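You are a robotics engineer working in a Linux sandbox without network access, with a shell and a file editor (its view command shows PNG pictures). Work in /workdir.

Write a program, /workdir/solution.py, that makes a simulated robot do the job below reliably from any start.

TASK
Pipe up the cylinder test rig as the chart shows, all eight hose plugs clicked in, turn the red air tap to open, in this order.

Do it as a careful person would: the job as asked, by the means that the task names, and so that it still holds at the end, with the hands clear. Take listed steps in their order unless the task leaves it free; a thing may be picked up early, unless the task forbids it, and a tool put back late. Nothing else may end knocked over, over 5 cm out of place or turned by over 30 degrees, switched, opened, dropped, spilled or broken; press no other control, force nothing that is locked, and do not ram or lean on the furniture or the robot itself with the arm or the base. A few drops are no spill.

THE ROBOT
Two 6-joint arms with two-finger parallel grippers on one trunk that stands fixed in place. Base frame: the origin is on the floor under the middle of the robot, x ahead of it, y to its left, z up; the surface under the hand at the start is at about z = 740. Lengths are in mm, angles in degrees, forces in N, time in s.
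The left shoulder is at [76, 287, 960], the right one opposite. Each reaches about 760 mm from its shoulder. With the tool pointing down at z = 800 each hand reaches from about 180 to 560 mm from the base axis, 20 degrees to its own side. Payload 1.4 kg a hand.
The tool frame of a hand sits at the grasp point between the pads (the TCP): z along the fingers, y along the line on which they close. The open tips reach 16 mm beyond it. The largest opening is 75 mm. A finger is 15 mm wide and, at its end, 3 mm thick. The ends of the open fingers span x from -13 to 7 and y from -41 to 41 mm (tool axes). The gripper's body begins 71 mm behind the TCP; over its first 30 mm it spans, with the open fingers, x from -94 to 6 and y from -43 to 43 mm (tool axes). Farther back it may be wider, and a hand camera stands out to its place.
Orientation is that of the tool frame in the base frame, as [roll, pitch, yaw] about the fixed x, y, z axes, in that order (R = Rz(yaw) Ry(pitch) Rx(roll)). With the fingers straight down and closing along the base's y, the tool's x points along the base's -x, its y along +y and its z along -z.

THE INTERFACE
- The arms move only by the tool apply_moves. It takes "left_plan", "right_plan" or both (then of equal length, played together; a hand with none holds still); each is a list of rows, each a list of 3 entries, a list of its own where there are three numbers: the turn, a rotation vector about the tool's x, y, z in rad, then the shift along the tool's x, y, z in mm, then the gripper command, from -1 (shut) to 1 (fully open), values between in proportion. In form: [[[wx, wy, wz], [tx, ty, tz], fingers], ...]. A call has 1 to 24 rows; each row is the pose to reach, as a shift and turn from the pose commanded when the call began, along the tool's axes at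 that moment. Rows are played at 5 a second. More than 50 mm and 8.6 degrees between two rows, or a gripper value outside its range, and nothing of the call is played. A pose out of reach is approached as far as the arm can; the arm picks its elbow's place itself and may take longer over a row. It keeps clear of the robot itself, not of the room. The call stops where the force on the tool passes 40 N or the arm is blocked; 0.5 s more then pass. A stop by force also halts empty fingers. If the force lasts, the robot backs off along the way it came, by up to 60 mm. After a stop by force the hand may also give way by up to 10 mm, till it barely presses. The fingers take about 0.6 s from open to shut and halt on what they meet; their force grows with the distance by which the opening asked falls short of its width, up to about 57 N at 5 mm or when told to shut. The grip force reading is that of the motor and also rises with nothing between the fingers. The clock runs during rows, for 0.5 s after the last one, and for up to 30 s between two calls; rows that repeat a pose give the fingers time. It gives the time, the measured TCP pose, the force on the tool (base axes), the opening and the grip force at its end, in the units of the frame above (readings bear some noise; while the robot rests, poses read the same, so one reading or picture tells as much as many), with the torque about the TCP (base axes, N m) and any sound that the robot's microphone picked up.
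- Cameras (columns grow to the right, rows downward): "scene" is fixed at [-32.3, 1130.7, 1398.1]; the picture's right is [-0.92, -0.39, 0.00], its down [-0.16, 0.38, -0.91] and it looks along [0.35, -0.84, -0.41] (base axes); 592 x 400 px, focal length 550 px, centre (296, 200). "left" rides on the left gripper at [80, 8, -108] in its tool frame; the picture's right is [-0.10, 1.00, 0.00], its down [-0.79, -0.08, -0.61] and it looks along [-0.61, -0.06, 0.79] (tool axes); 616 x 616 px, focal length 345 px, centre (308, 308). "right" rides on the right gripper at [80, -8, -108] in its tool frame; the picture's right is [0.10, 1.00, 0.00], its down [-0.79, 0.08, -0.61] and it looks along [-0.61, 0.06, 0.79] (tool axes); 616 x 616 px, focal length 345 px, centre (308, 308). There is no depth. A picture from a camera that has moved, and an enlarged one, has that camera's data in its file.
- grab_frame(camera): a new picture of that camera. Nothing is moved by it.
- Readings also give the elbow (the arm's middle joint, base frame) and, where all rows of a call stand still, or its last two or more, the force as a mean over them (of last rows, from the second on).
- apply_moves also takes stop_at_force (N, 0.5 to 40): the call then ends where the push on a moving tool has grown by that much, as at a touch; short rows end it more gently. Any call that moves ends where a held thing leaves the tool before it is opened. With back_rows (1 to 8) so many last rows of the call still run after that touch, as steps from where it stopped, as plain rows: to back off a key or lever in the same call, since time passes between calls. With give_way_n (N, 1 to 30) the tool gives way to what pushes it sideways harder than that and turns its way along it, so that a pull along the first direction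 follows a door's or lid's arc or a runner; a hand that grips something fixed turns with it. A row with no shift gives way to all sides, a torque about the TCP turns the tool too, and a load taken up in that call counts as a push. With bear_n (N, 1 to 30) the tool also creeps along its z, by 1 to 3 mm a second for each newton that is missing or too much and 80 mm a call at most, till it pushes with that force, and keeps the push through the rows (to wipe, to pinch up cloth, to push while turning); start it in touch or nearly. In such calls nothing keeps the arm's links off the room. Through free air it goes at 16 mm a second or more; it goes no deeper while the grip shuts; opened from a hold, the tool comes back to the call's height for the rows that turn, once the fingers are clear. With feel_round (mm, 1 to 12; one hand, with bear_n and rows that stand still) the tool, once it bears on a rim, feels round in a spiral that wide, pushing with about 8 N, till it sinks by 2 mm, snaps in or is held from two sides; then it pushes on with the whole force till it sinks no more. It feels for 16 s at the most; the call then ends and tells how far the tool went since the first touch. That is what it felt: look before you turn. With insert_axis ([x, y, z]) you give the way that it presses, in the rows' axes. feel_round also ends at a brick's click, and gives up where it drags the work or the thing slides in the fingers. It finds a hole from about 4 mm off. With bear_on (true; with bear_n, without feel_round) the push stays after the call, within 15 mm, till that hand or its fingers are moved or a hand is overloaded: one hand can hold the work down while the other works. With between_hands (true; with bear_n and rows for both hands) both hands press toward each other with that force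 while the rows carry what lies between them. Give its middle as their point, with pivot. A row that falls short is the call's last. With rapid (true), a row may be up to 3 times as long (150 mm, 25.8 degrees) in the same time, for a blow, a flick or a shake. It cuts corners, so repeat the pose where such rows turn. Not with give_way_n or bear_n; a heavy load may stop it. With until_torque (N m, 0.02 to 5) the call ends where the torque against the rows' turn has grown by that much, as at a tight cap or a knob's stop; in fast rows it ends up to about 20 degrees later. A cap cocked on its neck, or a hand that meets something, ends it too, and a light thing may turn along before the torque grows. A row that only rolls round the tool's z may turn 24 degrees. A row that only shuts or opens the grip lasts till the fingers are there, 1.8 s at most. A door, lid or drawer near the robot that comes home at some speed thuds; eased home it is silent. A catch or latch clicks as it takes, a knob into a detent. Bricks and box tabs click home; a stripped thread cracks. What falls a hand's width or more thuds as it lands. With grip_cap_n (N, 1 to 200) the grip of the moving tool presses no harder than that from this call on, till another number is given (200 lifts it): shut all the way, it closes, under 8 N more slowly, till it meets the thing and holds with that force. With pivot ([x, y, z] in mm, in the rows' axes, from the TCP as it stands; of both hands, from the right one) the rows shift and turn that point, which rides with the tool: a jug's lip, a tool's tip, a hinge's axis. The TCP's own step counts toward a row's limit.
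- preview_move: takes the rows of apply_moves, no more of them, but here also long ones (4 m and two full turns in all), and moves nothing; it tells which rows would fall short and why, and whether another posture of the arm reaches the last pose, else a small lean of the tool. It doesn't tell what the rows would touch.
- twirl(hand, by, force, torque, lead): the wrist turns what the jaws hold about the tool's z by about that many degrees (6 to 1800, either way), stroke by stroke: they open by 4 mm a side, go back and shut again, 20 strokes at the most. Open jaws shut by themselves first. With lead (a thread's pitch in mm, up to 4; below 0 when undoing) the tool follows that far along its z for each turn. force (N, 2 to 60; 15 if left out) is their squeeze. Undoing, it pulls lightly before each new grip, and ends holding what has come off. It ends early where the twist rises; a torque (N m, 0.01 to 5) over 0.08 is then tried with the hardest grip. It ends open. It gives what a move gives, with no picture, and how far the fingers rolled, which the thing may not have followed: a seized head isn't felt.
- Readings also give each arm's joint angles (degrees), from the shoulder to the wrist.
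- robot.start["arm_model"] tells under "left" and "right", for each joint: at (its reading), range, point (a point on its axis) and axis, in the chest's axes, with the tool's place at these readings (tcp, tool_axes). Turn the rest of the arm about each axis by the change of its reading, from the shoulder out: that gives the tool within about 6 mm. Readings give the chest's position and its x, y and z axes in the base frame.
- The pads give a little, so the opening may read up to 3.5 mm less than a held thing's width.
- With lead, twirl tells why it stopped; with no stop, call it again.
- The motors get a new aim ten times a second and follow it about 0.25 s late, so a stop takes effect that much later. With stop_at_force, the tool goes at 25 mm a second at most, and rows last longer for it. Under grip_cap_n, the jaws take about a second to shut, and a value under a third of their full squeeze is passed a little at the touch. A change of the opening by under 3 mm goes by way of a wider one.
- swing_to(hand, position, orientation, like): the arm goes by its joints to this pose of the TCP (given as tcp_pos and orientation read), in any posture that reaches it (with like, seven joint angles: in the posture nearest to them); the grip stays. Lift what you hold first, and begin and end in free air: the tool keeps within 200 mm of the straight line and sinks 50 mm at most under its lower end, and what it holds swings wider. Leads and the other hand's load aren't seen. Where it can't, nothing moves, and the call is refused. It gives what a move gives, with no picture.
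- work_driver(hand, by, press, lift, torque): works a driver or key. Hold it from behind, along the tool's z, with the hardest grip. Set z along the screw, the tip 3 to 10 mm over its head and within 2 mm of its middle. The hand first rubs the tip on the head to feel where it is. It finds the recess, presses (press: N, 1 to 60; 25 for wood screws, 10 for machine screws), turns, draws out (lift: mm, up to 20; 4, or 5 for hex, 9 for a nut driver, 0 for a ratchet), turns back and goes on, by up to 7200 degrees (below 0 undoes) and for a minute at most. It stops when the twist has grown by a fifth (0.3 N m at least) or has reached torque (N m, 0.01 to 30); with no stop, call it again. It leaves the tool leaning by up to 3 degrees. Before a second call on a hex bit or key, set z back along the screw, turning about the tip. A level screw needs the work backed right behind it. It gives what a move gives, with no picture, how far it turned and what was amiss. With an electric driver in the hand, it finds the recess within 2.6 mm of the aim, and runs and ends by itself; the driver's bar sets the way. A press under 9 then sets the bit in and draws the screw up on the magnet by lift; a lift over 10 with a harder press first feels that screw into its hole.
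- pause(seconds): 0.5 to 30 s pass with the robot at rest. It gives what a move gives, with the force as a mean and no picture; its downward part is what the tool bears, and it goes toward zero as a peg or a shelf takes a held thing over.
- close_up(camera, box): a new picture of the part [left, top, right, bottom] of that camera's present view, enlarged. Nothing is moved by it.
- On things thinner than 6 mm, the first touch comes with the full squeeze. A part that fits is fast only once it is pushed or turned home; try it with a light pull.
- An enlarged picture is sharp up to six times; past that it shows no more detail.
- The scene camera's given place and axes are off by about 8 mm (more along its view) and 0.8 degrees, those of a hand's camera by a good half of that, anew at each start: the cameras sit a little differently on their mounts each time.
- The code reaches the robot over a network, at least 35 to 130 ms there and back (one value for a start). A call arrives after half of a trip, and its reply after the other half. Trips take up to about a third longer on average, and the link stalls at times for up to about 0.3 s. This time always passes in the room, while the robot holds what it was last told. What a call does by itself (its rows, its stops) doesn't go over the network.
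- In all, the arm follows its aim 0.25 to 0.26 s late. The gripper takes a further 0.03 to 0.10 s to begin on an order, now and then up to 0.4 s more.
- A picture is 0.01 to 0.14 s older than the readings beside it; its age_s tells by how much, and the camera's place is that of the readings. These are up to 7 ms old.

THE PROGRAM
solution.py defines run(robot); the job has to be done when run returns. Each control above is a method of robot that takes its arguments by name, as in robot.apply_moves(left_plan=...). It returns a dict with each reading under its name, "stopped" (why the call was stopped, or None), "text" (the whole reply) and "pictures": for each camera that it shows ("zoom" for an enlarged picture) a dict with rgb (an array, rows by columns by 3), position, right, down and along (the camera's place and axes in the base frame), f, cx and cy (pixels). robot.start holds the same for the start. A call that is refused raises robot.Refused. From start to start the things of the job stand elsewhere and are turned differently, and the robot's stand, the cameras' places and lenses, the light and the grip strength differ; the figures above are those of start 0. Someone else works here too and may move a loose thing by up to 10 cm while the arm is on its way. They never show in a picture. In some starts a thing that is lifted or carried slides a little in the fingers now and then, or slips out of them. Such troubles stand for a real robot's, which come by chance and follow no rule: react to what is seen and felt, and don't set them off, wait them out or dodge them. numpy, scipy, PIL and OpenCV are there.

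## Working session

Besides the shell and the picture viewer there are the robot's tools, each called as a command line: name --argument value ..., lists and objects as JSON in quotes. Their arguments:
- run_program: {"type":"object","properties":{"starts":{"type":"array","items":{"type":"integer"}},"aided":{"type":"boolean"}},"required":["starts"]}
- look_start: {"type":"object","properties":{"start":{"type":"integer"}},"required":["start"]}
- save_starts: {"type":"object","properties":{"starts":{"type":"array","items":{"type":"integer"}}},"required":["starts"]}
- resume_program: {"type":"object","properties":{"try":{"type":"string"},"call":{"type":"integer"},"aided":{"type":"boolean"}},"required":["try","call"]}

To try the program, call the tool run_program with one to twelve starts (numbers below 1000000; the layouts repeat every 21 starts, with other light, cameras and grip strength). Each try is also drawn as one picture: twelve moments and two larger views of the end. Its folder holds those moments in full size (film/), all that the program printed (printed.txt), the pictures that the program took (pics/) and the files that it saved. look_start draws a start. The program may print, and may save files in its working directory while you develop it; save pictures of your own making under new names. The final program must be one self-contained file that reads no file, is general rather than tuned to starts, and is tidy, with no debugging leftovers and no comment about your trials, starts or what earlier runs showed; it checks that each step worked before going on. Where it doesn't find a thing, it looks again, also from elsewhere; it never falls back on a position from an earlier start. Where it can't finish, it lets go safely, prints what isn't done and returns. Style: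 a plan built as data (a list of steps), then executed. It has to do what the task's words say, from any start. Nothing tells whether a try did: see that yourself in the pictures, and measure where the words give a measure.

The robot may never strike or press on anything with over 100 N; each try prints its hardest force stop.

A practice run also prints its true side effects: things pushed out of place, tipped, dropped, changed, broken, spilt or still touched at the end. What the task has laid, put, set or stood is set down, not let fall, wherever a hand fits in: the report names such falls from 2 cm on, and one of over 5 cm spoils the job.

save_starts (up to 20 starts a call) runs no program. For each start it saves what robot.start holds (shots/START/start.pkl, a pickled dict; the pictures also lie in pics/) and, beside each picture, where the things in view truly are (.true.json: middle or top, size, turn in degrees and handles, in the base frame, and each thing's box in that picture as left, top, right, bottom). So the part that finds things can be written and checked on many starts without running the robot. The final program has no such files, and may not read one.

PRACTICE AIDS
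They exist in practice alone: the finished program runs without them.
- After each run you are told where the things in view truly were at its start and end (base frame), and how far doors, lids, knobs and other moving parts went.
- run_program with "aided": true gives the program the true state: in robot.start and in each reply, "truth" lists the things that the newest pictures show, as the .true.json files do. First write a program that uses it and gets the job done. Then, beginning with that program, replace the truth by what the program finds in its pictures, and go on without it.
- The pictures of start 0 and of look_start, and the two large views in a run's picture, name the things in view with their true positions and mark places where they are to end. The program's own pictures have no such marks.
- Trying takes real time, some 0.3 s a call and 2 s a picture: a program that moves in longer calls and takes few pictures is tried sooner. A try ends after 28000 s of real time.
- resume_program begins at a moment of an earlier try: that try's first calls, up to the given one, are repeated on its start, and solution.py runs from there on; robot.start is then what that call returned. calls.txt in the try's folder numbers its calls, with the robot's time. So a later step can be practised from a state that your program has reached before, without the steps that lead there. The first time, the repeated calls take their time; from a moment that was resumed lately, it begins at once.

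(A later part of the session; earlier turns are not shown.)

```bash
cat > src/c_plug.py <<'E'
# ---------------------------------------------------------------- plugs in a picture

def ramp(values, low, high):
    return np.clip((values - low) / (high - low), 0, 1).astype(np.float32)


def colour_maps(rgb):
    """How much each pixel looks like brass or yellow hose, blue hose, and bare metal."""
    r, g, b = np.moveaxis(blur(rgb, 0.7), 2, 0)
    warm = (r - b) / (r + b + 30)
    yellow = ramp(warm, 0.03, 0.13) * ramp(g / (r + 1), 0.5, 0.65)
    return {"yellow": yellow, "blue": ramp(-warm, 0.42, 0.58) * ramp((b - g) / (b + 20), 0.15, 0.3),
            "metal": ramp(r / (np.maximum(g, b) + 1), 0.78, 0.92) * (1 - yellow)}


class Plug:
    """What is known of a plug: its hexagon's middle, its axis toward the hose, the doubt."""

    def __init__(self, middle, axis, doubt, colour, score=1.0):
        self.middle, self.axis, self.doubt = middle, unit(axis), doubt
        self.colour, self.score = colour, score

    def at(self, s):
        return self.middle + np.multiply.outer(s, self.axis)

    def changed(self, by, doubt=None):
        return Plug(self.middle + by[:3], self.axis + by[3:6],
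                    self.doubt if doubt is None else doubt, self.colour, self.score)

    def loosened(self, shift, degrees):
        return self.changed(np.zeros(6), self.doubt + spread(shift, degrees))

    def carried(self, p, R):
        """The same plug in the frame in which its present frame has the pose p, R."""
        both = np.kron(np.eye(2), R)
        return Plug(p + R @ self.middle, R @ self.axis, both @ self.doubt @ both.T,
                    self.colour, self.score)


def spread(shift, degrees):
    return np.diag(np.r_[np.ones(3) * shift, np.ones(3) * np.radians(degrees)] ** 2)


def grid(along, across):
    return np.array([(s, w) for s in along for w in across], float)


# Patches of a plug's picture (mm along, across): the map they show or don't, and their weight.
PATCHES = [
    (grid((-11.5, -6, 0, 4, 7.5), (-5, -2, 2, 5)), "yellow", True, 3.0),
    (grid((-10, -4, 2, 7), (-10.5, 10.5)), "yellow", False, 1.5),
    (grid((-17, -21), (-6, 0, 6)), "yellow", False, 2.0),
    (grid((-17, -20, -23, -25), (-1, 1)), "metal", True, 1.5),
    (grid((17, 21), (-7.5, 7.5)), "yellow", False, 1.0),
    (np.r_[grid((12, 14), (-3, 0, 3)), grid((17, 20, 23, 26), (-1, 1))], "hose", True, 2.0),
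]


def plug_scores(maps, uv, along, across):
    """How well plugs at pixels uv, with these pixel steps per mm, match, per hose colour."""
    scores = {"yellow": 0, "blue": 0}
    for points, name, wanted, weight in PATCHES:
        at = uv[:, None] + points[:, :1] * along[:, None] + points[:, 1:] * across[:, None]
        for colour in scores:
            if name == "hose" or colour == "yellow":
                share = sample(maps[colour if name == "hose" else name], at).mean(1)
            scores[colour] = scores[colour] + weight * (share if wanted else 1 - share)
    return {colour: score / sum(patch[3] for patch in PATCHES) for colour, score in scores.items()}


def best_match(maps, uv, scale, squashes):
    """The best plug picture near a pixel: score, colour, pixel, steps along and across."""
    def search(uv, angles, scales, squashes, slides, shifts):
        angle, k, squash, slide, shift = (
            a.ravel() for a in np.meshgrid(angles, scales, squashes, slides, shifts))
        way = np.c_[np.cos(angle), np.sin(angle)]
        along, across = way * (k * squash)[:, None], way[:, ::-1] * [-1, 1] * k[:, None]
        at = uv + along * slide[:, None] + across * shift[:, None]
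        scores = plug_scores(maps, at, along, across)
        colour = max(scores, key=lambda c: scores[c].max())
        near = scores[colour] > scores[colour].max() - 0.012
        near &= way @ way[scores[colour].argmax()] > 0.9
        return (scores[colour].max(), colour, at[near].mean(0), along[near].mean(0),
                across[near].mean(0))

    _, _, uv, along, across = search(uv, np.arange(32) * np.pi / 16, scale, squashes,
                                     np.arange(-7.5, 10, 2.5), [0])
    k = np.linalg.norm(across)
    return search(uv, np.arctan2(along[1], along[0]) + np.arange(-4, 5) * 0.05,
                  k * np.array([0.93, 1, 1.07]),
                  np.linalg.norm(along) / k * np.array([0.9, 1, 1.1]),
                  np.arange(-3, 4), np.arange(-2, 3))


def sightings(view, nearest, farthest, least=0.72):
    """Everything in a view that looks like a plug between these depths, the best first."""
    maps = colour_maps(view.rgb)
    small, large = view.f / farthest, view.f / nearest
    solid = (blur(maps["yellow"], 0.8 * small) > 0.45).astype(np.uint8)
    radius = cv2.distanceTransform(solid, cv2.DIST_L2, 5)
    found = []
    for _ in range(40):
        _, size, _, uv = cv2.minMaxLoc(radius)
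        if size < 3.6 * small:
            break
        cv2.circle(radius, uv, int(1.6 * size) + 1, 0, -1)
        if size < 12 * large:
            scales = np.unique(np.clip(size / np.array([8, 6.8, 5.5]), small, large))
            found.append(best_match(maps, np.array(uv, float), scales, [0.6, 0.8, 1.0]))
    kept = []
    for match in sorted(found, key=lambda m: -m[0]):
        apart = 11 * np.linalg.norm(match[4])
        if match[0] > least and all(np.linalg.norm(match[2] - k[2]) > apart for k in kept):
            kept.append(match)
    return kept


def update(plug, view, match):
    """The plug's estimate after a sighting, and how far (in sigmas) that lay from it."""
    score, colour, uv, along, across = match
    scale = np.linalg.norm(across)
    seen = np.r_[uv, 10 * along, scale * 10]
    noise = np.diag((np.array([1.5, 1.5, 1.0, 1.0, 1.0]) * scale) ** 2)

    def expected(by):
        trial = plug.changed(by)
        back, middle, on = view.pixels(trial.at(np.array([-5, 0, 5])))
        return np.r_[middle, on - back, 10 * view.f / np.linalg.norm(trial.middle - view.t)
                     / (unit(trial.middle - view.t) @ view.R[:, 2]) ** 1.5]

    by = np.zeros(6)
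    for _ in range(4):
        now = expected(by)
        J = np.array([(expected(by + 0.01 * e) - now) / 0.01 for e in np.eye(6)]).T
        total, miss = J @ plug.doubt @ J.T + noise, seen - now + J @ by
        gain = plug.doubt @ J.T @ np.linalg.inv(total)
        by = gain @ miss
    after = plug.changed(by, plug.doubt - gain @ J @ plug.doubt)
    after.score = score
    return after, np.sqrt(miss @ np.linalg.solve(total, miss))


def brass_outline(plug, eye, roll, choice=None):
    """Points on the outline of a plug's brass: places, directions, outward normals."""
    axis = plug.axis
    side = unit(np.cross(axis, eye - plug.middle))
    near = np.cross(side, axis)
    angles = roll + np.arange(7) * np.pi / 3
    corners = HEX_R * (np.outer(np.cos(angles), side) + np.outer(np.sin(angles), near))
    if choice is None:
        width = corners @ side / ((eye - plug.middle - corners) @ near)
        choice = (width.argmin(), width.argmax(), np.sign((eye - plug.at(PLUG_FRONT)) @ axis),
                  -np.sign((eye - plug.at(HEX_HALF)) @ axis), corners @ side, corners @ near)
    left, right, front, rear, across, toward = choice
    bits = []
    for sign, corner in ((-1, left), (1, right)):
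        bits += [(plug.at(s) + corners[corner], axis, sign * side) for s in np.arange(-8, 9, 2)]
        bits += [(plug.at(s) + sign * COLLAR_R * side, axis, sign * side)
                 for s in (-12.4, -11.6, -10.8)]
    for angle in np.radians(np.arange(35, 146, 10)):
        if front > 0 or abs(np.cos(angle)) > 0.5:
            out = np.cos(angle) * side + front * np.sin(angle) * near
            bits.append((plug.at(PLUG_FRONT) + COLLAR_R * out, np.cross(axis, out), -axis))
    for k in range(6):
        for part in (0.15, 0.38, 0.62, 0.85):
            mix = np.array([1 - part, part])
            clear = abs(mix @ across[k:k + 2]) > 5.9 or (rear > 0 and plug.colour == "blue")
            if clear and rear * toward[k:k + 2].mean() > 3:
                bits.append((plug.at(HEX_HALF) + mix @ corners[k:k + 2],
                             unit(corners[k + 1] - corners[k]), axis))
    return (*map(np.array, zip(*bits)), choice)


def fit_outline(plug, prior, view, rolls):
    """Fits the brass outline, beginning at plug; gives the share of its edges that agree."""
    scale = view.f / view.depth(plug.middle)
    r, _, b = np.moveaxis(blur(view.rgb, max(0.6, 0.13 * scale)), 2, 0)
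    firm = np.zeros((7, 7))
    firm[:6, :6] = np.linalg.inv(prior.doubt)
    firm[3:6, 3:6] += 1e3 * np.outer(plug.axis, plug.axis)
    firm[6, 6] = (25 if len(rolls) > 1 else 2500)
    fits = []
    for first_roll in rolls:
        now, roll = plug, first_roll
        for reach in (2.5, 2.0, 1.4, 1.0, 0.7, 0.6):
            X, along, outward, choice = brass_outline(now, view.t, roll)
            uv, normal = view.edge_normals(X, along, outward)
            image = 150 * np.minimum((r - b) / (r + b + 30), 0.3) if reach > 1.2 else r - b
            misses, found = find_edges(image, uv, normal, max(reach * scale, 1.5), 3,
                                       max(0.5, 0.1 * scale))
            found &= view.shows(uv)
            J = np.array([((view.pixels(brass_outline(now.changed(e), view.t, roll + e[6], choice)[0])
                            - uv) * normal).sum(1) / 0.002 for e in 0.002 * np.eye(7)]).T[found]
            pull = np.r_[prior.middle - now.middle, prior.axis - now.axis, first_roll - roll]
            tolerance = max(0.2 * reach * scale, 0.35)
            step, information = robust_step(J, misses[found], tolerance, 1.5 * tolerance, firm, pull)
            now = now.changed(step, np.linalg.inv(information + firm)[:6, :6])
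            roll += step[6]
        agreed = 1 / (1 + ((misses[found] - J @ step) / (1.5 * tolerance)) ** 2)
        fits.append((agreed.sum() / len(X), now))
    return max(fits, key=lambda fit: fit[0])


ANY_ROLL = np.radians([10, 30, 50])


def lying_plugs(view):
    """The plugs that lie on the table in a view."""
    plugs = []
    for match in sightings(view, 0.7 * (view.t[2] - TABLE_Z), 1.8 * (view.t[2] - TABLE_Z)):
        middle, behind = view.at_height(match[2] + np.outer([0, 5], match[3]), TABLE_Z + 8)
        prior = Plug(middle, behind - middle, spread([5, 5, 1.5], [15, 15, 4]), match[1])
        plug, off = update(prior, view, match)
        if off < 4.5:
            share, plug = fit_outline(plug, prior, view, np.radians([30]))
            plug.score, plug.share, plug.off = match[0], share, off
            plugs.append(plug)
    return plugs


E
cat > dev/load.py <<'E'
import glob,pickle,json,time,sys
for f in sorted(glob.glob('/workdir/src/[a-y]_*.py')): exec(compile(open(f).read(),f,'exec'))
np.set_printoptions(precision=2,suppress=True,linewidth=200)
def raw_view(pic,off=(0,0,0)):
    return View(pic,turn(turn_vector(np.array([pic['right'],pic['down'],pic['along']]).T)),np.array(pic['position'],float)-off)
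def draw_plug(im,view,p,col=(255,0,255),k=1):
    X=brass_outline(p,view.t,np.radians(30))[0]
    for u in view.pixels(X): cv2.circle(im,tuple(((u+.5)*k).astype(int)),1,col,-1)
    a,b=(view.pixels(p.at(np.array([PLUG_TIP,PLUG_REAR])))+.5)*k; cv2.circle(im,tuple(a.astype(int)),3,col,1); cv2.circle(im,tuple(b.astype(int)),1,col,1)
def montage(ims,cols,out,sc=1):
    ims=[cv2.resize(np.clip(i,0,255).astype(np.uint8),None,fx=sc,fy=sc,interpolation=cv2.INTER_AREA) for i in ims]
    h=max(i.shape[0] for i in ims); w=max(i.shape[1] for i in ims); M=np.zeros((h*((len(ims)+cols-1)//cols),w*cols,3),np.uint8)
    for k,i in enumerate(ims): M[k//cols*h:k//cols*h+i.shape[0],k%cols*w:k%cols*w+i.shape[1]]=i
    cv2.imwrite(out,M[...,::-1])
E
cat > dev/t1.py <<'E'
exec(open('/workdir/dev/load.py').read())
ims=[]; E=[]
for s in range(20):
    S=pickle.load(open(f'shots/{s}/start.pkl','rb'))
    for h in('left','right'):
        T=json.load(open(f'shots/{s}/pics/000_{h}.true.json'))['things']
        tap=[t for f in glob.glob(f'shots/{s}/pics/*.true.json') for t in json.load(open(f))['things'] if 'tap' in t['name']][0]['pivot']; off=np.array([tap[0],tap[1],0])
        v=raw_view(S['pictures'][h],off)
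        fits=[RIG.fit(g,(6,4,3,2,2),2,10) for g in RIG.guesses(v,35)]
        if not fits: continue
        v,n,H=max(fits,key=lambda f:f[1])
        if n<100: continue
        v=View(dict(v.picture,rgb=v.rgb*RIG.white(v)),v.R,v.t)
        P=lying_plugs(v); out=[]; TP=[t for t in T if 'plug' in t['name']]
        used=set()
        for p in P:
            c=p.at(-4.5)+off; k=min(range(len(TP)),key=lambda k:np.linalg.norm(c-TP[k]['centre'])); t=TP[k]; e=c-t['centre']
            dy=(np.degrees(np.arctan2(p.axis[1],p.axis[0]))+90-t['yaw']+180)%360-180
            if np.linalg.norm(e)<15 and abs(dy)<30 and t['name'][0]==p.colour[0]: E.append(np.r_[e,dy,p.score,p.share,p.off,c[:2]-off[:2]]); used.add(k)
            else: out.append(f'FALSE {p.colour} {c.round()} sc{p.score:.2f} sh{p.share:.2f} off{p.off:.1f} e{np.linalg.norm(e):.0f} dy{dy:.0f}')
        out+=[f"MISS {t['name'][0]} {t['box']}" for k,t in enumerate(TP) if k not in used and 'box' in t]
        if out: print(s,h,n,out)
E=np.array(E); print(len(E),np.median(E,0),E.std(0),E.min(0),E.max(0),sep='\n')
E
time python3 dev/t1.py
```

```text
0 left 297 ['FALSE yellow [295. 237. 748.] sc0.96 sh0.60 off3.3 e8 dy3', 'FALSE yellow [298. 290. 748.] sc0.96 sh0.44 off3.2 e7 dy5', 'FALSE yellow [ 423. -162.  748.] sc0.78 sh0.30 off4.0 e89 dy170', 'FALSE yellow [ 410. -234.  748.] sc0.77 sh0.30 off4.1 e67 dy-170', 'FALSE yellow [375. 344. 748.] sc0.77 sh0.39 off4.4 e38 dy-6', 'FALSE yellow [ 346. -198.  748.] sc0.76 sh0.39 off3.4 e47 dy-1', 'FALSE yellow [ 386. -214.  748.] sc0.76 sh0.32 off3.3 e89 dy170', 'FALSE yellow [ 339. -206.  748.] sc0.76 sh0.35 off4.3 e42 dy-178', 'FALSE yellow [ 380. -161.  748.] sc0.75 sh0.37 off3.9 e66 dy-169', 'FALSE yellow [ 370. -159.  748.] sc0.75 sh0.36 off4.0 e56 dy-172', 'FALSE yellow [407. 393.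 748.] sc0.75 sh0.37 off4.4 e62 dy-176', 'FALSE yellow [ 399. -164.  749.] sc0.75 sh0.35 off3.9 e85 dy-170', 'MISS b [446, 169, 465, 211]', 'MISS b [401, 169, 418, 211]']
0 right 237 ['FALSE yellow [535. -20. 748.] sc0.97 sh0.75 off2.9 e221 dy110', 'FALSE yellow [ 456. -283.  748.] sc0.94 sh0.81 off1.5 e3 dy-2', 'FALSE yellow [781. -34. 747.] sc0.93 sh0.59 off2.1 e363 dy-71', 'FALSE yellow [785. -94. 748.] sc0.91 sh0.48 off2.4 e338 dy106', 'FALSE yellow [ 450. -481.  748.] sc0.81 sh0.16 off3.8 e198 dy-35', 'FALSE yellow [ 398. -234.  748.] sc0.78 sh0.30 off3.5 e79 dy176', 'MISS b [574, 193, 605, 233]', 'MISS b [189, 287, 202, 305]', 'MISS b [150, 272, 164, 300]']
1 left 271 ['FALSE yellow [297. 279. 748.] sc0.99 sh0.46 off3.8 e7 dy1', 'FALSE yellow [534. -46. 748.] sc0.98 sh0.25 off2.4 e256 dy88', 'FALSE yellow [305. 332. 748.] sc0.97 sh0.50 off3.8 e4 dy4', 'FALSE yellow [ 346. -181.  748.] sc0.83 sh0.11 off1.4 e43 dy-113', 'MISS b [449, 107, 472, 156]', 'MISS b [401, 104, 420, 154]']
2 left 246 ['FALSE yellow [716. 656. 748.] sc0.77 sh0.62 off3.1 e554 dy91', 'MISS b [190, 28, 217, 90]', 'MISS b [135, 44, 166, 103]']
2 right 275 ['FALSE yellow [ 480. -128.  748.] sc0.99 sh0.63 off3.0 e222 dy92', 'FALSE yellow [ 704. -146.  748.] sc0.97 sh0.61 off2.0 e360 dy-62', 'FALSE yellow [ 699. -207.  748.] sc0.97 sh0.38 off1.9 e324 dy96', 'FALSE yellow [ 408. -351.  749.] sc0.94 sh0.78 off2.1 e3 dy-2', 'FALSE yellow [1063. -131.  748.] sc0.94 sh0.95 off3.6 e689 dy-69', 'FALSE yellow [402. 249. 748.] sc0.83 sh0.08 off0.5 e113 dy99', 'FALSE yellow [429. 265. 748.] sc0.82 sh0.11 off2.0 e141 dy82', 'FALSE yellow [ 425. -242.  748.] sc0.79 sh0.23 off2.8 e112 dy163', 'FALSE yellow [ 395. -227.  748.] sc0.79 sh0.29 off3.2 e111 dy-13', 'FALSE yellow [ 392. -299.  748.] sc0.78 sh0.26 off3.6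 e57 dy-159', 'FALSE yellow [247. 142. 748.] sc0.78 sh0.12 off1.1 e1 dy79', 'FALSE yellow [ 351. -293.  748.] sc0.76 sh0.34 off3.9 e71 dy180', 'FALSE yellow [ 330. -291.  748.] sc0.75 sh0.39 off4.3 e49 dy178', 'FALSE yellow [ 328. -237.  748.] sc0.74 sh0.41 off3.8 e45 dy3', 'FALSE yellow [ 310. -289.  748.] sc0.73 sh0.31 off3.5 e30 dy180', 'MISS b [601, 117, 616, 154]', 'MISS b [137, 210, 155, 243]']
3 left 307 ['FALSE yellow [588. -38. 748.] sc0.98 sh0.44 off3.0 e211 dy81', 'FALSE yellow [868. -94. 749.] sc0.97 sh0.52 off2.2 e462 dy-105', 'FALSE yellow [ 387. -253.  749.] sc0.95 sh0.64 off2.2 e5 dy5', 'FALSE yellow [435. 245. 748.] sc0.95 sh0.51 off2.4 e9 dy-0', 'FALSE yellow [ 861. -130.  747.] sc0.94 sh0.62 off3.4 e449 dy78', 'FALSE yellow [452. 296. 748.] sc0.91 sh0.66 off2.9 e2 dy4', 'FALSE yellow [ 379. -311.  748.] sc0.85 sh0.19 off4.1 e3 dy-84', 'FALSE yellow [ 434. -182.  748.] sc0.84 sh0.26 off3.4 e19 dy-9', 'FALSE yellow [ 419. -131.  748.] sc0.82 sh0.31 off3.3 e19 dy-8', 'FALSE yellow [ 446. -124.  748.] sc0.76 sh0.42 off3.9 e46 dy-174', 'FALSE yellow [451. 323. 748.] sc0.76 sh0.39 off3.6 e27 dy153', 'FALSE yellow [ 456. -119.  748.] sc0.75 sh0.40 off4.3 e57 dy-171', 'MISS b [458, 253, 475, 285]', 'MISS b [421, 250, 436, 281]', 'MISS b [38, 244, 59, 276]', 'MISS b [0, 246, 16, 273]']
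3 right 146 ['FALSE yellow [587. -18. 748.] sc0.98 sh0.89 off2.8 e219 dy73', 'FALSE yellow [858. -20. 747.] sc0.97 sh0.56 off2.6 e471 dy-108', 'FALSE yellow [864. -55. 749.] sc0.96 sh0.52 off2.2 e467 dy74', 'FALSE yellow [439. 243. 748.] sc0.95 sh0.58 off2.8 e6 dy-5', 'FALSE yellow [ 379. -307.  748.] sc0.94 sh0.82 off2.2 e3 dy-2', 'FALSE yellow [588. -71. 748.] sc0.94 sh0.39 off4.0 e198 dy-117', 'FALSE yellow [ 380. -252.  748.] sc0.94 sh0.50 off2.2 e11 dy-8', 'FALSE yellow [ 445. -481.  748.] sc0.86 sh0.38 off3.7 e183 dy-122', 'FALSE yellow [455. 291. 748.] sc0.85 sh0.25 off2.7 e5 dy104', 'FALSE yellow [ 504. -479.  748.] sc0.84 sh0.35 off3.9 e210 dy-105', 'FALSE yellow [ 473. -512.  747.] sc0.82 sh0.32 off0.4 e222 dy-81', 'FALSE yellow [ 550. -519.  748.] sc0.81 sh0.19 off2.7 e269 dy-120', 'FALSE yellow [492. -98. 748.] sc0.78 sh0.27 off2.1 e98 dy-31', 'FALSE yellow [ 448. -521.  748.] sc0.77 sh0.11 off2.7 e222 dy138', 'FALSE yellow [ 491. -161.  748.] sc0.77 sh0.35 off1.9 e79 dy175', 'FALSE yellow [ 452. -123.  748.] sc0.77 sh0.32 off1.9 e52 dy-174', 'FALSE yellow [ 465. -117.  748.] sc0.76 sh0.35 off1.7 e67 dy-171', 'FALSE yellow [ 455. -169.  748.] sc0.75 sh0.33 off3.6 e43 dy179', 'FALSE yellow [ 472. -114.  748.] sc0.74 sh0.40 off2.9 e74 dy8', 'FALSE yellow [ 476. -173.  748.] sc0.74 sh0.35 off2.9 e61 dy179', 'MISS b [575, 318, 602, 345]', 'MISS b [544, 308, 570, 335]', 'MISS b [192, 228, 206, 261]', 'MISS b [149, 216, 163, 250]']
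4 left 276 ['FALSE yellow [298. 210. 748.] sc0.94 sh0.51 off3.0 e8 dy-1', 'FALSE yellow [282. 261. 748.] sc0.93 sh0.56 off2.8 e7 dy0', 'FALSE yellow [831.  78. 746.] sc0.91 sh0.52 off0.8 e511 dy-152', 'FALSE yellow [ 359. -286.  748.] sc0.87 sh0.29 off2.6 e0 dy-66', 'FALSE yellow [ 318. -225.  748.] sc0.80 sh0.29 off3.7 e18 dy-9', 'FALSE yellow [ 314. -167.  748.] sc0.80 sh0.30 off3.5 e18 dy12', 'FALSE yellow [ 410. -152.  748.] sc0.77 sh0.32 off3.7 e115 dy165', 'FALSE yellow [ 402. -225.  748.] sc0.74 sh0.42 off4.2 e75 dy-155', 'MISS b [438, 132, 457, 176]', 'MISS b [390, 156, 409, 197]', 'MISS b [0, 247, 17, 279]']
4 right 253 ['FALSE yellow [482. -77. 748.] sc0.99 sh0.68 off3.1 e208 dy87', 'FALSE yellow [ 738. -146.  748.] sc0.96 sh0.62 off2.1 e404 dy122', 'FALSE yellow [736. -84. 749.] sc0.96 sh0.62 off1.9 e428 dy-57', 'FALSE yellow [305. 211. 748.] sc0.94 sh0.56 off2.4 e2 dy4', 'FALSE yellow [286. 261. 748.] sc0.93 sh0.46 off2.5 e3 dy2', 'FALSE yellow [ 330. -330.  749.] sc0.93 sh0.80 off1.7 e3 dy-2', 'FALSE yellow [ 406. -220.  748.] sc0.91 sh0.34 off4.0 e82 dy-156', 'FALSE yellow [ 430. -172.  748.] sc0.80 sh0.34 off3.4 e133 dy145', 'FALSE yellow [ 406. -156.  748.] sc0.78 sh0.30 off4.0 e110 dy-13', 'FALSE yellow [ 379. -166.  748.] sc0.74 sh0.36 off4.3 e82 dy-172', 'MISS y [567, 261, 599, 287]', 'MISS b [568, 189, 587, 225]', 'MISS b [525, 201, 542, 236]', 'MISS b [75, 195, 95, 230]']
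5 left 219 ['FALSE yellow [358. 140. 748.] sc0.92 sh0.33 off3.2 e7 dy-4', 'FALSE yellow [477. 210. 748.] sc0.81 sh0.32 off3.5 e115 dy-172', 'FALSE yellow [465. 281. 748.] sc0.80 sh0.36 off3.7 e110 dy169', 'FALSE yellow [398. 261. 748.] sc0.78 sh0.36 off3.2 e41 dy2', 'FALSE yellow [435. 218. 748.] sc0.78 sh0.34 off3.3 e74 dy-2', 'FALSE yellow [421. 209. 748.] sc0.77 sh0.39 off3.9 e59 dy-2', 'FALSE yellow [410. 217. 748.] sc0.77 sh0.31 off3.9 e50 dy178', 'MISS b [177, 182, 198, 222]', 'MISS b [133, 190, 156, 229]']
5 right 155 ['FALSE yellow [ 586. -182.  748.] sc0.99 sh0.52 off2.9 e186 dy113', 'FALSE yellow [1087.  232.  749.] sc0.96 sh0.46 off3.1 e726 dy33', 'FALSE yellow [ 852. -202.  748.] sc0.96 sh0.61 off2.2 e434 dy-64', 'FALSE yellow [ 429. -402.  749.] sc0.95 sh0.62 off2.3 e4 dy-4', 'FALSE yellow [ 425. -456.  748.] sc0.94 sh0.53 off2.4 e4 dy-0', 'FALSE yellow [ 853. -218.  748.] sc0.93 sh0.62 off2.5 e433 dy117', 'FALSE yellow [360.  83. 748.] sc0.92 sh0.29 off3.1 e7 dy-7', 'FALSE yellow [ 444. -619.  748.] sc0.85 sh0.00 off3.7 e161 dy-103', 'FALSE yellow [457. 209. 748.] sc0.84 sh0.09 off2.0 e95 dy96', 'FALSE yellow [494. 220. 748.] sc0.80 sh0.40 off4.0 e132 dy-143', 'FALSE yellow [ 548. -334.  748.] sc0.80 sh0.25 off3.3 e137 dy144', 'FALSE yellow [476. 203. 748.] sc0.79 sh0.14 off3.9 e114 dy28', 'FALSE yellow [ 520. -311.  748.] sc0.79 sh0.33 off3.5 e102 dy-12', 'FALSE yellow [ 503. -297.  748.] sc0.78 sh0.38 off2.5 e82 dy6', 'FALSE yellow [ 471. -297.  748.] sc0.76 sh0.38 off2.0 e51 dy4', 'FALSE yellow [ 456. -292.  748.] sc0.75 sh0.39 off3.3 e36 dy2', 'FALSE yellow [ 506. -297.  748.] sc0.75 sh0.35 off2.7 e85 dy-174', 'FALSE yellow [ 593. -685.  748.] sc0.74 sh0.21 off3.1 e280 dy141', 'MISS b [587, 236, 613, 273]', 'MISS b [542, 233, 566, 271]', 'MISS b [152, 252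, 167, 285]', 'MISS b [111, 247, 127, 280]']
6 left 297 ['FALSE yellow [859. -83. 748.] sc0.96 sh0.38 off2.5 e411 dy-106', 'FALSE yellow [588. -40. 748.] sc0.95 sh0.51 off3.0 e211 dy72', 'FALSE yellow [451. 273. 749.] sc0.92 sh0.70 off1.5 e3 dy0', 'FALSE yellow [ 478. -269.  748.] sc0.92 sh0.43 off4.3 e12 dy14', 'FALSE yellow [ 460. -218.  748.] sc0.91 sh0.44 off4.4 e11 dy13', 'FALSE yellow [438. 327. 748.] sc0.88 sh0.75 off1.5 e4 dy-177', 'FALSE yellow [475. 294. 748.] sc0.81 sh0.56 off3.7 e29 dy179', 'FALSE yellow [ 365. -125.  748.] sc0.74 sh0.32 off3.3 e29 dy174', 'MISS b [481, 265, 495, 296]', 'MISS b [438, 280, 453, 308]', 'MISS b [91, 309, 118, 334]', 'MISS b [64, 321, 92, 344]']
6 right 120 ['FALSE yellow [588. -25. 748.] sc0.98 sh0.69 off2.8 e224 dy71', 'FALSE yellow [850. -80. 747.] sc0.97 sh0.54 off2.8 e403 dy69', 'FALSE yellow [850. -19. 747.] sc0.97 sh0.59 off2.4 e427 dy-108', 'FALSE yellow [ 470. -214.  749.] sc0.95 sh0.72 off2.8 e2 dy-1', 'FALSE yellow [454. 275. 748.] sc0.90 sh0.34 off3.4 e1 dy19', 'FALSE yellow [ 498. -261.  748.] sc0.87 sh0.36 off3.3 e10 dy154', 'FALSE yellow [ 385. -478.  748.] sc0.83 sh0.22 off4.1 e236 dy-87', 'FALSE yellow [ 446. -480.  748.] sc0.82 sh0.35 off3.9 e217 dy-145', 'FALSE yellow [ 468. -154.  748.] sc0.80 sh0.27 off3.1 e62 dy-177', 'FALSE yellow [420. -97. 748.] sc0.78 sh0.36 off3.3 e90 dy-25', 'FALSE yellow [ 385. -515.  748.] sc0.78 sh0.00 off2.2 e269 dy111', 'FALSE yellow [ 438. -152.  748.] sc0.77 sh0.31 off3.0 e72 dy166', 'FALSE yellow [ 411. -107.  748.] sc0.76 sh0.36 off4.0 e79 dy-175', 'FALSE yellow [ 396. -114.  748.] sc0.75 sh0.37 off3.8 e62 dy-176', 'FALSE yellow [ 403. -160.  748.] sc0.75 sh0.34 off4.0 e53 dy175', 'FALSE yellow [ 377. -122.  748.] sc0.75 sh0.34 off4.1 e41 dy-179', 'FALSE yellow [ 471. -515.  748.]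 sc0.75 sh0.44 off2.7 e248 dy98', 'FALSE yellow [ 423. -163.  748.] sc0.74 sh0.37 off3.6 e70 dy176', 'MISS b [586, 320, 604, 348]', 'MISS b [232, 289, 249, 317]', 'MISS b [205, 302, 215, 323]']
7 left 236 ['FALSE yellow [ 485. -162.  748.] sc0.85 sh0.09 off3.6 e194 dy91', 'FALSE yellow [467. 297. 748.] sc0.79 sh0.38 off3.4 e98 dy-179', 'FALSE yellow [414. 284. 748.] sc0.78 sh0.40 off1.8 e44 dy3', 'FALSE yellow [516. 638. 748.] sc0.78 sh0.39 off3.5 e378 dy-59', 'FALSE yellow [457. 235. 748.] sc0.78 sh0.32 off3.7 e88 dy173', 'FALSE yellow [396. 285. 748.] sc0.77 sh0.29 off3.7 e26 dy170', 'FALSE yellow [447. 287. 748.] sc0.77 sh0.36 off2.0 e77 dy-173', 'FALSE yellow [ 711. -351.  748.] sc0.73 sh0.28 off2.1 e383 dy-71', 'MISS b [211, 52, 243, 108]', 'MISS b [163, 81, 197, 133]']
7 right 292 ['FALSE yellow [ 716. -189.  748.] sc0.97 sh0.36 off2.1 e418 dy87', 'FALSE yellow [ 717. -124.  748.] sc0.96 sh0.53 off1.3 e429 dy-89', 'FALSE yellow [ 469. -579.  748.] sc0.83 sh0.39 off4.0 e194 dy-52', 'FALSE yellow [ 473. -620.  748.] sc0.79 sh0.03 off1.0 e227 dy118', 'FALSE yellow [ 382. -267.  748.] sc0.77 sh0.33 off3.3 e84 dy-7', 'FALSE yellow [ 317. -267.  748.] sc0.75 sh0.40 off3.5 e19 dy-165', 'MISS b [165, 113, 185, 163]', 'MISS b [112, 116, 136, 165]']
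8 left 252 ['FALSE yellow [ 780. -256.  748.] sc0.96 sh0.36 off1.5 e359 dy-84', 'FALSE yellow [397. 156. 748.] sc0.95 sh0.57 off3.1 e7 dy-2', 'FALSE yellow [ 788. -309.  749.] sc0.95 sh0.53 off3.8 e366 dy78', 'FALSE yellow [392. 209. 748.] sc0.94 sh0.56 off3.0 e7 dy-2', 'FALSE yellow [ 542. -162.  748.] sc0.81 sh0.10 off1.2 e152 dy110', 'FALSE yellow [430. 219. 748.] sc0.78 sh0.28 off4.4 e33 dy152', 'FALSE yellow [447. 286. 748.] sc0.78 sh0.33 off4.4 e91 dy165', 'FALSE yellow [379. 285. 748.] sc0.77 sh0.34 off3.8 e35 dy5', 'FALSE yellow [435. 283. 748.] sc0.74 sh0.18 off3.8 e82 dy151', 'MISS b [235, 217, 251, 253]', 'MISS b [192, 224, 211, 259]']
8 right 214 ['FALSE yellow [ 532. -129.  748.] sc0.99 sh0.70 off3.0 e164 dy77', 'FALSE yellow [ 796. -163.  748.] sc0.97 sh0.61 off3.0 e393 dy76', 'FALSE yellow [ 786. -101.  748.] sc0.96 sh0.58 off2.2 e400 dy-101', 'FALSE yellow [401. 153. 748.] sc0.95 sh0.57 off2.9 e4 dy-1', 'FALSE yellow [400. 209. 748.] sc0.94 sh0.36 off2.7 e1 dy16', 'FALSE yellow [1197.  -54.  748.] sc0.93 sh0.46 off1.9 e807 dy-9', 'FALSE yellow [ 406. -375.  748.] sc0.91 sh0.39 off3.0 e8 dy8', 'FALSE yellow [ 522. -513.  748.] sc0.90 sh0.17 off3.5 e133 dy-94', 'FALSE yellow [ 530. -205.  748.] sc0.89 sh0.24 off4.3 e123 dy161', 'FALSE yellow [ 545. -207.  748.] sc0.88 sh0.27 off4.2 e138 dy-57', 'FALSE yellow [354. 237. 748.] sc0.82 sh0.00 off3.8 e32 dy121', 'FALSE yellow [402. 282. 749.] sc0.81 sh0.06 off2.5 e57 dy124', 'FALSE yellow [ 465. -276.  748.] sc0.77 sh0.31 off1.0 e45 dy178', 'FALSE yellow [ 481. -223.  748.] sc0.76 sh0.40 off3.3 e72 dy-172', 'FALSE yellow [ 464. -229.  748.] sc0.75 sh0.41 off3.4 e54 dy-174', 'FALSE yellow [ 496. -208.  748.] sc0.74 sh0.37 off3.1 e91 dy-176', 'MISS b [555, 250, 580, 283]', 'MISS b [516, 247, 538, 281]', 'MISS b [83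, 187, 104, 228]', 'MISS b [32, 183, 56, 224]']
9 left 316 ['FALSE yellow [481. -43. 748.] sc0.93 sh0.31 off2.8 e243 dy68', 'FALSE yellow [505. 356. 748.] sc0.80 sh0.13 off3.9 e116 dy-175', 'FALSE yellow [475. 424. 748.] sc0.75 sh0.36 off3.3 e91 dy-175', 'FALSE yellow [451. 420. 749.] sc0.75 sh0.36 off4.5 e67 dy-174', 'MISS b [457, 65, 492, 122]', 'MISS b [407, 44, 438, 103]']
9 right 208 ['FALSE yellow [482. -25. 748.] sc0.98 sh0.65 off2.9 e251 dy63', 'FALSE yellow [ 278. -290.  748.] sc0.95 sh0.43 off2.9 e7 dy-3', 'FALSE yellow [733. -52. 747.] sc0.94 sh0.58 off3.4 e475 dy62', 'FALSE yellow [735.   7. 748.] sc0.94 sh0.57 off3.5 e492 dy-97', 'FALSE yellow [ 289. -237.  748.] sc0.94 sh0.48 off3.1 e5 dy-3', 'FALSE yellow [ 402. -479.  748.] sc0.84 sh0.13 off3.2 e221 dy-48', 'FALSE yellow [ 382. -143.  748.] sc0.81 sh0.35 off2.5 e111 dy160', 'FALSE yellow [422. 361. 748.] sc0.81 sh0.05 off1.3 e33 dy94', 'FALSE yellow [295. -95. 748.] sc0.78 sh0.43 off3.5 e51 dy-15', 'FALSE yellow [ 339. -141.  748.] sc0.78 sh0.34 off2.8 e71 dy155', 'FALSE yellow [ 342. -141.  748.] sc0.77 sh0.37 off3.2 e74 dy-26', 'MISS b [604, 177, 616, 197]', 'MISS b [185, 134, 201, 179]', 'MISS b [134, 118, 151, 164]']
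10 left 239 ['FALSE yellow [334. 198. 748.] sc0.98 sh0.57 off3.4 e7 dy-2', 'FALSE yellow [328. 145. 748.] sc0.96 sh0.37 off3.3 e9 dy-4', 'FALSE yellow [ 783. -287.  748.] sc0.96 sh0.42 off0.6 e337 dy-51', 'FALSE yellow [ 788. -341.  747.] sc0.83 sh0.34 off2.9 e336 dy-57', 'FALSE yellow [ 531. -160.  748.] sc0.83 sh0.19 off4.2 e204 dy118', 'FALSE yellow [764. 677. 748.] sc0.75 sh0.74 off2.0 e521 dy81', 'FALSE yellow [486. 284. 748.] sc0.74 sh0.21 off4.1 e57 dy163', 'MISS b [209, 165, 225, 208]', 'MISS b [161, 167, 179, 209]']
10 right 240 ['FALSE yellow [ 777. -180.  748.] sc0.95 sh0.56 off1.9 e366 dy128', 'FALSE yellow [ 531. -124.  748.] sc0.95 sh0.60 off3.1 e238 dy121', 'FALSE yellow [ 415. -387.  748.] sc0.95 sh0.57 off2.2 e9 dy1', 'FALSE yellow [ 773. -120.  748.] sc0.94 sh0.54 off2.3 e394 dy-51', 'FALSE yellow [499. 227. 748.] sc0.83 sh0.06 off1.8 e65 dy88', 'FALSE yellow [ 396. -577.  748.] sc0.83 sh0.07 off2.2 e185 dy-79', 'FALSE yellow [ 455. -579.  748.] sc0.82 sh0.38 off2.7 e189 dy-87', 'FALSE yellow [ 516. -578.  748.] sc0.82 sh0.30 off4.2 e208 dy-11', 'MISS b [201, 246, 222, 265]', 'MISS b [160, 221, 182, 252]']
11 left 151 ['FALSE yellow [323. 214. 748.] sc0.94 sh0.82 off2.2 e1 dy-3', 'FALSE yellow [295. 169. 748.] sc0.94 sh0.73 off2.3 e1 dy-3', 'FALSE yellow [716. -65. 748.] sc0.93 sh0.54 off2.1 e356 dy-28', 'FALSE yellow [528. 176. 748.] sc0.89 sh0.24 off2.1 e115 dy161', 'FALSE yellow [454. 175. 748.] sc0.86 sh0.25 off4.2 e42 dy-23', 'FALSE yellow [522. 169. 748.] sc0.79 sh0.37 off2.7 e109 dy177', 'FALSE yellow [487. 181. 748.] sc0.77 sh0.33 off3.1 e75 dy178', 'FALSE yellow [475. 228. 748.] sc0.76 sh0.36 off2.5 e65 dy-171', 'FALSE yellow [438. 222. 748.] sc0.75 sh0.29 off1.9 e28 dy173', 'FALSE yellow [455. 223. 748.] sc0.75 sh0.42 off3.5 e45 dy-174', 'MISS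 b [104, 179, 122, 217]', 'MISS b [51, 159, 69, 200]']
11 right 218 ['FALSE yellow [ 533. -121.  748.] sc0.99 sh0.90 off3.1 e176 dy93', 'FALSE yellow [ 767. -196.  748.] sc0.97 sh0.58 off1.8 e360 dy91', 'FALSE yellow [ 771. -136.  748.] sc0.96 sh0.59 off1.9 e378 dy-93', 'FALSE yellow [ 416. -386.  748.] sc0.94 sh0.40 off2.6 e10 dy-5', 'FALSE yellow [ 420. -439.  748.] sc0.93 sh0.40 off2.6 e8 dy7', 'FALSE yellow [ 520. -585.  748.] sc0.83 sh0.12 off4.1 e171 dy-111', 'FALSE yellow [ 517. -250.  748.] sc0.79 sh0.43 off3.2 e107 dy-16', 'FALSE yellow [ 544. -263.  747.] sc0.79 sh0.36 off2.9 e135 dy138', 'FALSE yellow [ 479. -250.  748.] sc0.78 sh0.37 off2.1 e69 dy-172', 'FALSE yellow [ 510. -241.  748.] sc0.77 sh0.34 off3.1 e100 dy179', 'MISS b [603, 208, 616, 225]', 'MISS b [133, 211, 150, 247]', 'MISS b [90, 206, 108, 242]']
12 left 235 ['FALSE yellow [457. 312. 748.] sc0.96 sh0.63 off2.7 e11 dy2', 'FALSE yellow [596. -55. 748.] sc0.94 sh0.39 off3.8 e146 dy-108', 'FALSE yellow [587. -46. 748.] sc0.92 sh0.33 off2.7 e140 dy-44', 'FALSE yellow [469. 368. 748.] sc0.92 sh0.32 off4.1 e13 dy-172', 'FALSE yellow [449. 370. 748.] sc0.84 sh0.35 off1.5 e33 dy-172', 'FALSE yellow [ 485. -128.  748.] sc0.83 sh0.29 off4.1 e18 dy-8', 'FALSE yellow [502. 434. 748.] sc0.79 sh0.37 off3.2 e75 dy-174', 'FALSE yellow [463. 424. 748.] sc0.77 sh0.32 off3.4 e65 dy-166', 'FALSE yellow [477. -71. 748.] sc0.75 sh0.34 off3.4 e28 dy-163', 'FALSE yellow [479. 434. 748.] sc0.75 sh0.42 off3.0 e72 dy-163', 'FALSE yellow [545. -98. 748.] sc0.75 sh0.29 off4.2 e85 dy176', 'FALSE yellow [442. 425. 748.] sc0.75 sh0.31 off3.5 e47 dy-176', 'FALSE yellow [ 511. -120.  749.] sc0.74 sh0.47 off4.1 e45 dy-177', 'FALSE yellow [433. 436. 748.] sc0.74 sh0.40 off4.0 e35 dy180', 'MISS b [407, 252, 413, 262]', 'MISS b [357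, 243, 373, 276]', 'MISS b [0, 153, 22, 186]']
13 left 241 ['FALSE yellow [ 789. -277.  749.] sc0.96 sh0.39 off0.7 e380 dy-77', 'FALSE yellow [410. 195. 748.] sc0.95 sh0.57 off2.5 e10 dy-1', 'FALSE yellow [405. 142. 748.] sc0.95 sh0.83 off2.6 e2 dy-3', 'FALSE yellow [ 791. -339.  748.] sc0.88 sh0.33 off3.6 e376 dy106', 'FALSE yellow [ 789. -353.  748.] sc0.87 sh0.02 off1.0 e373 dy131', 'FALSE yellow [ 535. -163.  748.] sc0.82 sh0.13 off3.1 e196 dy118', 'FALSE yellow [472. 297. 748.] sc0.80 sh0.12 off3.6 e117 dy171', 'FALSE yellow [439. 308. 748.] sc0.80 sh0.30 off4.1 e109 dy-10', 'FALSE yellow [415. 244. 748.] sc0.78 sh0.37 off4.3 e52 dy18', 'FALSE yellow [405. 293. 748.] sc0.77 sh0.32 off3.2 e72 dy-171', 'FALSE yellow [419. 306. 748.] sc0.76 sh0.34 off4.4 e89 dy-173', 'MISS b [224, 233, 237, 268]', 'MISS b [179, 228, 194, 264]']
13 right 233 ['FALSE yellow [ 532. -130.  748.] sc0.99 sh0.62 off3.1 e207 dy106', 'FALSE yellow [ 792. -190.  748.] sc0.97 sh0.64 off1.8 e409 dy100', 'FALSE yellow [ 783. -128.  748.] sc0.97 sh0.56 off2.0 e430 dy-77', 'FALSE yellow [ 399. -402.  748.] sc0.94 sh0.34 off2.3 e9 dy5', 'FALSE yellow [ 415. -350.  748.] sc0.94 sh0.76 off2.2 e1 dy-4', 'FALSE yellow [471. 239. 748.] sc0.80 sh0.17 off4.0 e69 dy-143', 'FALSE yellow [ 443. -325.  748.] sc0.79 sh0.29 off4.2 e37 dy175', 'FALSE yellow [ 453. -252.  748.] sc0.77 sh0.32 off4.0 e101 dy180', 'FALSE yellow [ 419. -306.  748.] sc0.76 sh0.34 off3.7 e45 dy-12', 'FALSE yellow [371. 234. 748.] sc0.75 sh0.00 off2.8 e31 dy84', 'FALSE yellow [ 387. -295.  748.] sc0.75 sh0.32 off4.4 e50 dy176', 'FALSE yellow [ 393. -306.  748.] sc0.75 sh0.34 off4.0 e51 dy171', 'MISS b [548, 258, 577, 290]', 'MISS b [514, 247, 542, 280]', 'MISS b [130, 222, 145, 259]', 'MISS b [81, 211, 99, 248]']
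14 left 297 ['FALSE yellow [ 809. -110.  748.] sc0.96 sh0.18 off2.7 e349 dy103', 'FALSE yellow [443. 310. 749.] sc0.95 sh0.69 off2.5 e2 dy1', 'FALSE yellow [424. 257. 748.] sc0.94 sh0.55 off2.9 e12 dy14', 'FALSE yellow [ 478. -222.  748.] sc0.93 sh0.83 off1.8 e5 dy3', 'FALSE yellow [ 472. -275.  748.] sc0.93 sh0.60 off2.1 e5 dy-0', 'FALSE yellow [318. 384. 748.] sc0.80 sh0.24 off4.4 e19 dy-18', 'FALSE yellow [356. 382. 748.] sc0.78 sh0.28 off4.3 e57 dy-177', 'FALSE yellow [226. 430. 748.] sc0.76 sh0.38 off0.8 e85 dy1', 'MISS b [449, 252, 465, 283]', 'MISS b [413, 251, 426, 276]', 'MISS y [65, 208, 96, 246]', 'MISS b [79, 328, 98, 354]', 'MISS b [41, 331, 61, 356]']
14 right 202 ['FALSE yellow [535. -20. 748.] sc0.99 sh0.87 off2.8 e213 dy97', 'FALSE yellow [817. -87. 748.] sc0.96 sh0.43 off3.9 e365 dy117', 'FALSE yellow [811. -28. 747.] sc0.96 sh0.63 off2.6 e386 dy-82', 'FALSE yellow [ 471. -277.  749.] sc0.92 sh0.74 off1.6 e3 dy-3', 'FALSE yellow [ 478. -224.  749.] sc0.92 sh0.62 off1.7 e3 dy-1', 'FALSE yellow [428. 258. 748.] sc0.91 sh0.43 off3.8 e8 dy-10', 'FALSE yellow [ 434. -189.  748.] sc0.88 sh0.33 off2.0 e59 dy-159', 'FALSE yellow [355. 334. 748.] sc0.87 sh0.10 off1.6 e54 dy99', 'FALSE yellow [355. 335. 749.] sc0.82 sh0.21 off4.3 e54 dy-7', 'FALSE yellow [ 450. -128.  748.] sc0.82 sh0.29 off2.1 e103 dy155', 'FALSE yellow [ 442. -186.  748.] sc0.82 sh0.32 off2.6 e55 dy43', 'FALSE yellow [ 412. -123.  748.] sc0.81 sh0.29 off2.3 e103 dy-25', 'FALSE yellow [ 373. -135.  748.] sc0.78 sh0.36 off1.4 e62 dy-171', 'FALSE yellow [ 361. -184.  748.] sc0.76 sh0.32 off3.8 e45 dy179', 'MISS b [544, 289, 571, 315]', 'MISS b [513, 280, 540, 307]', 'MISS b [178, 271, 190, 299]', 'MISS b [137, 263, 151, 292]']
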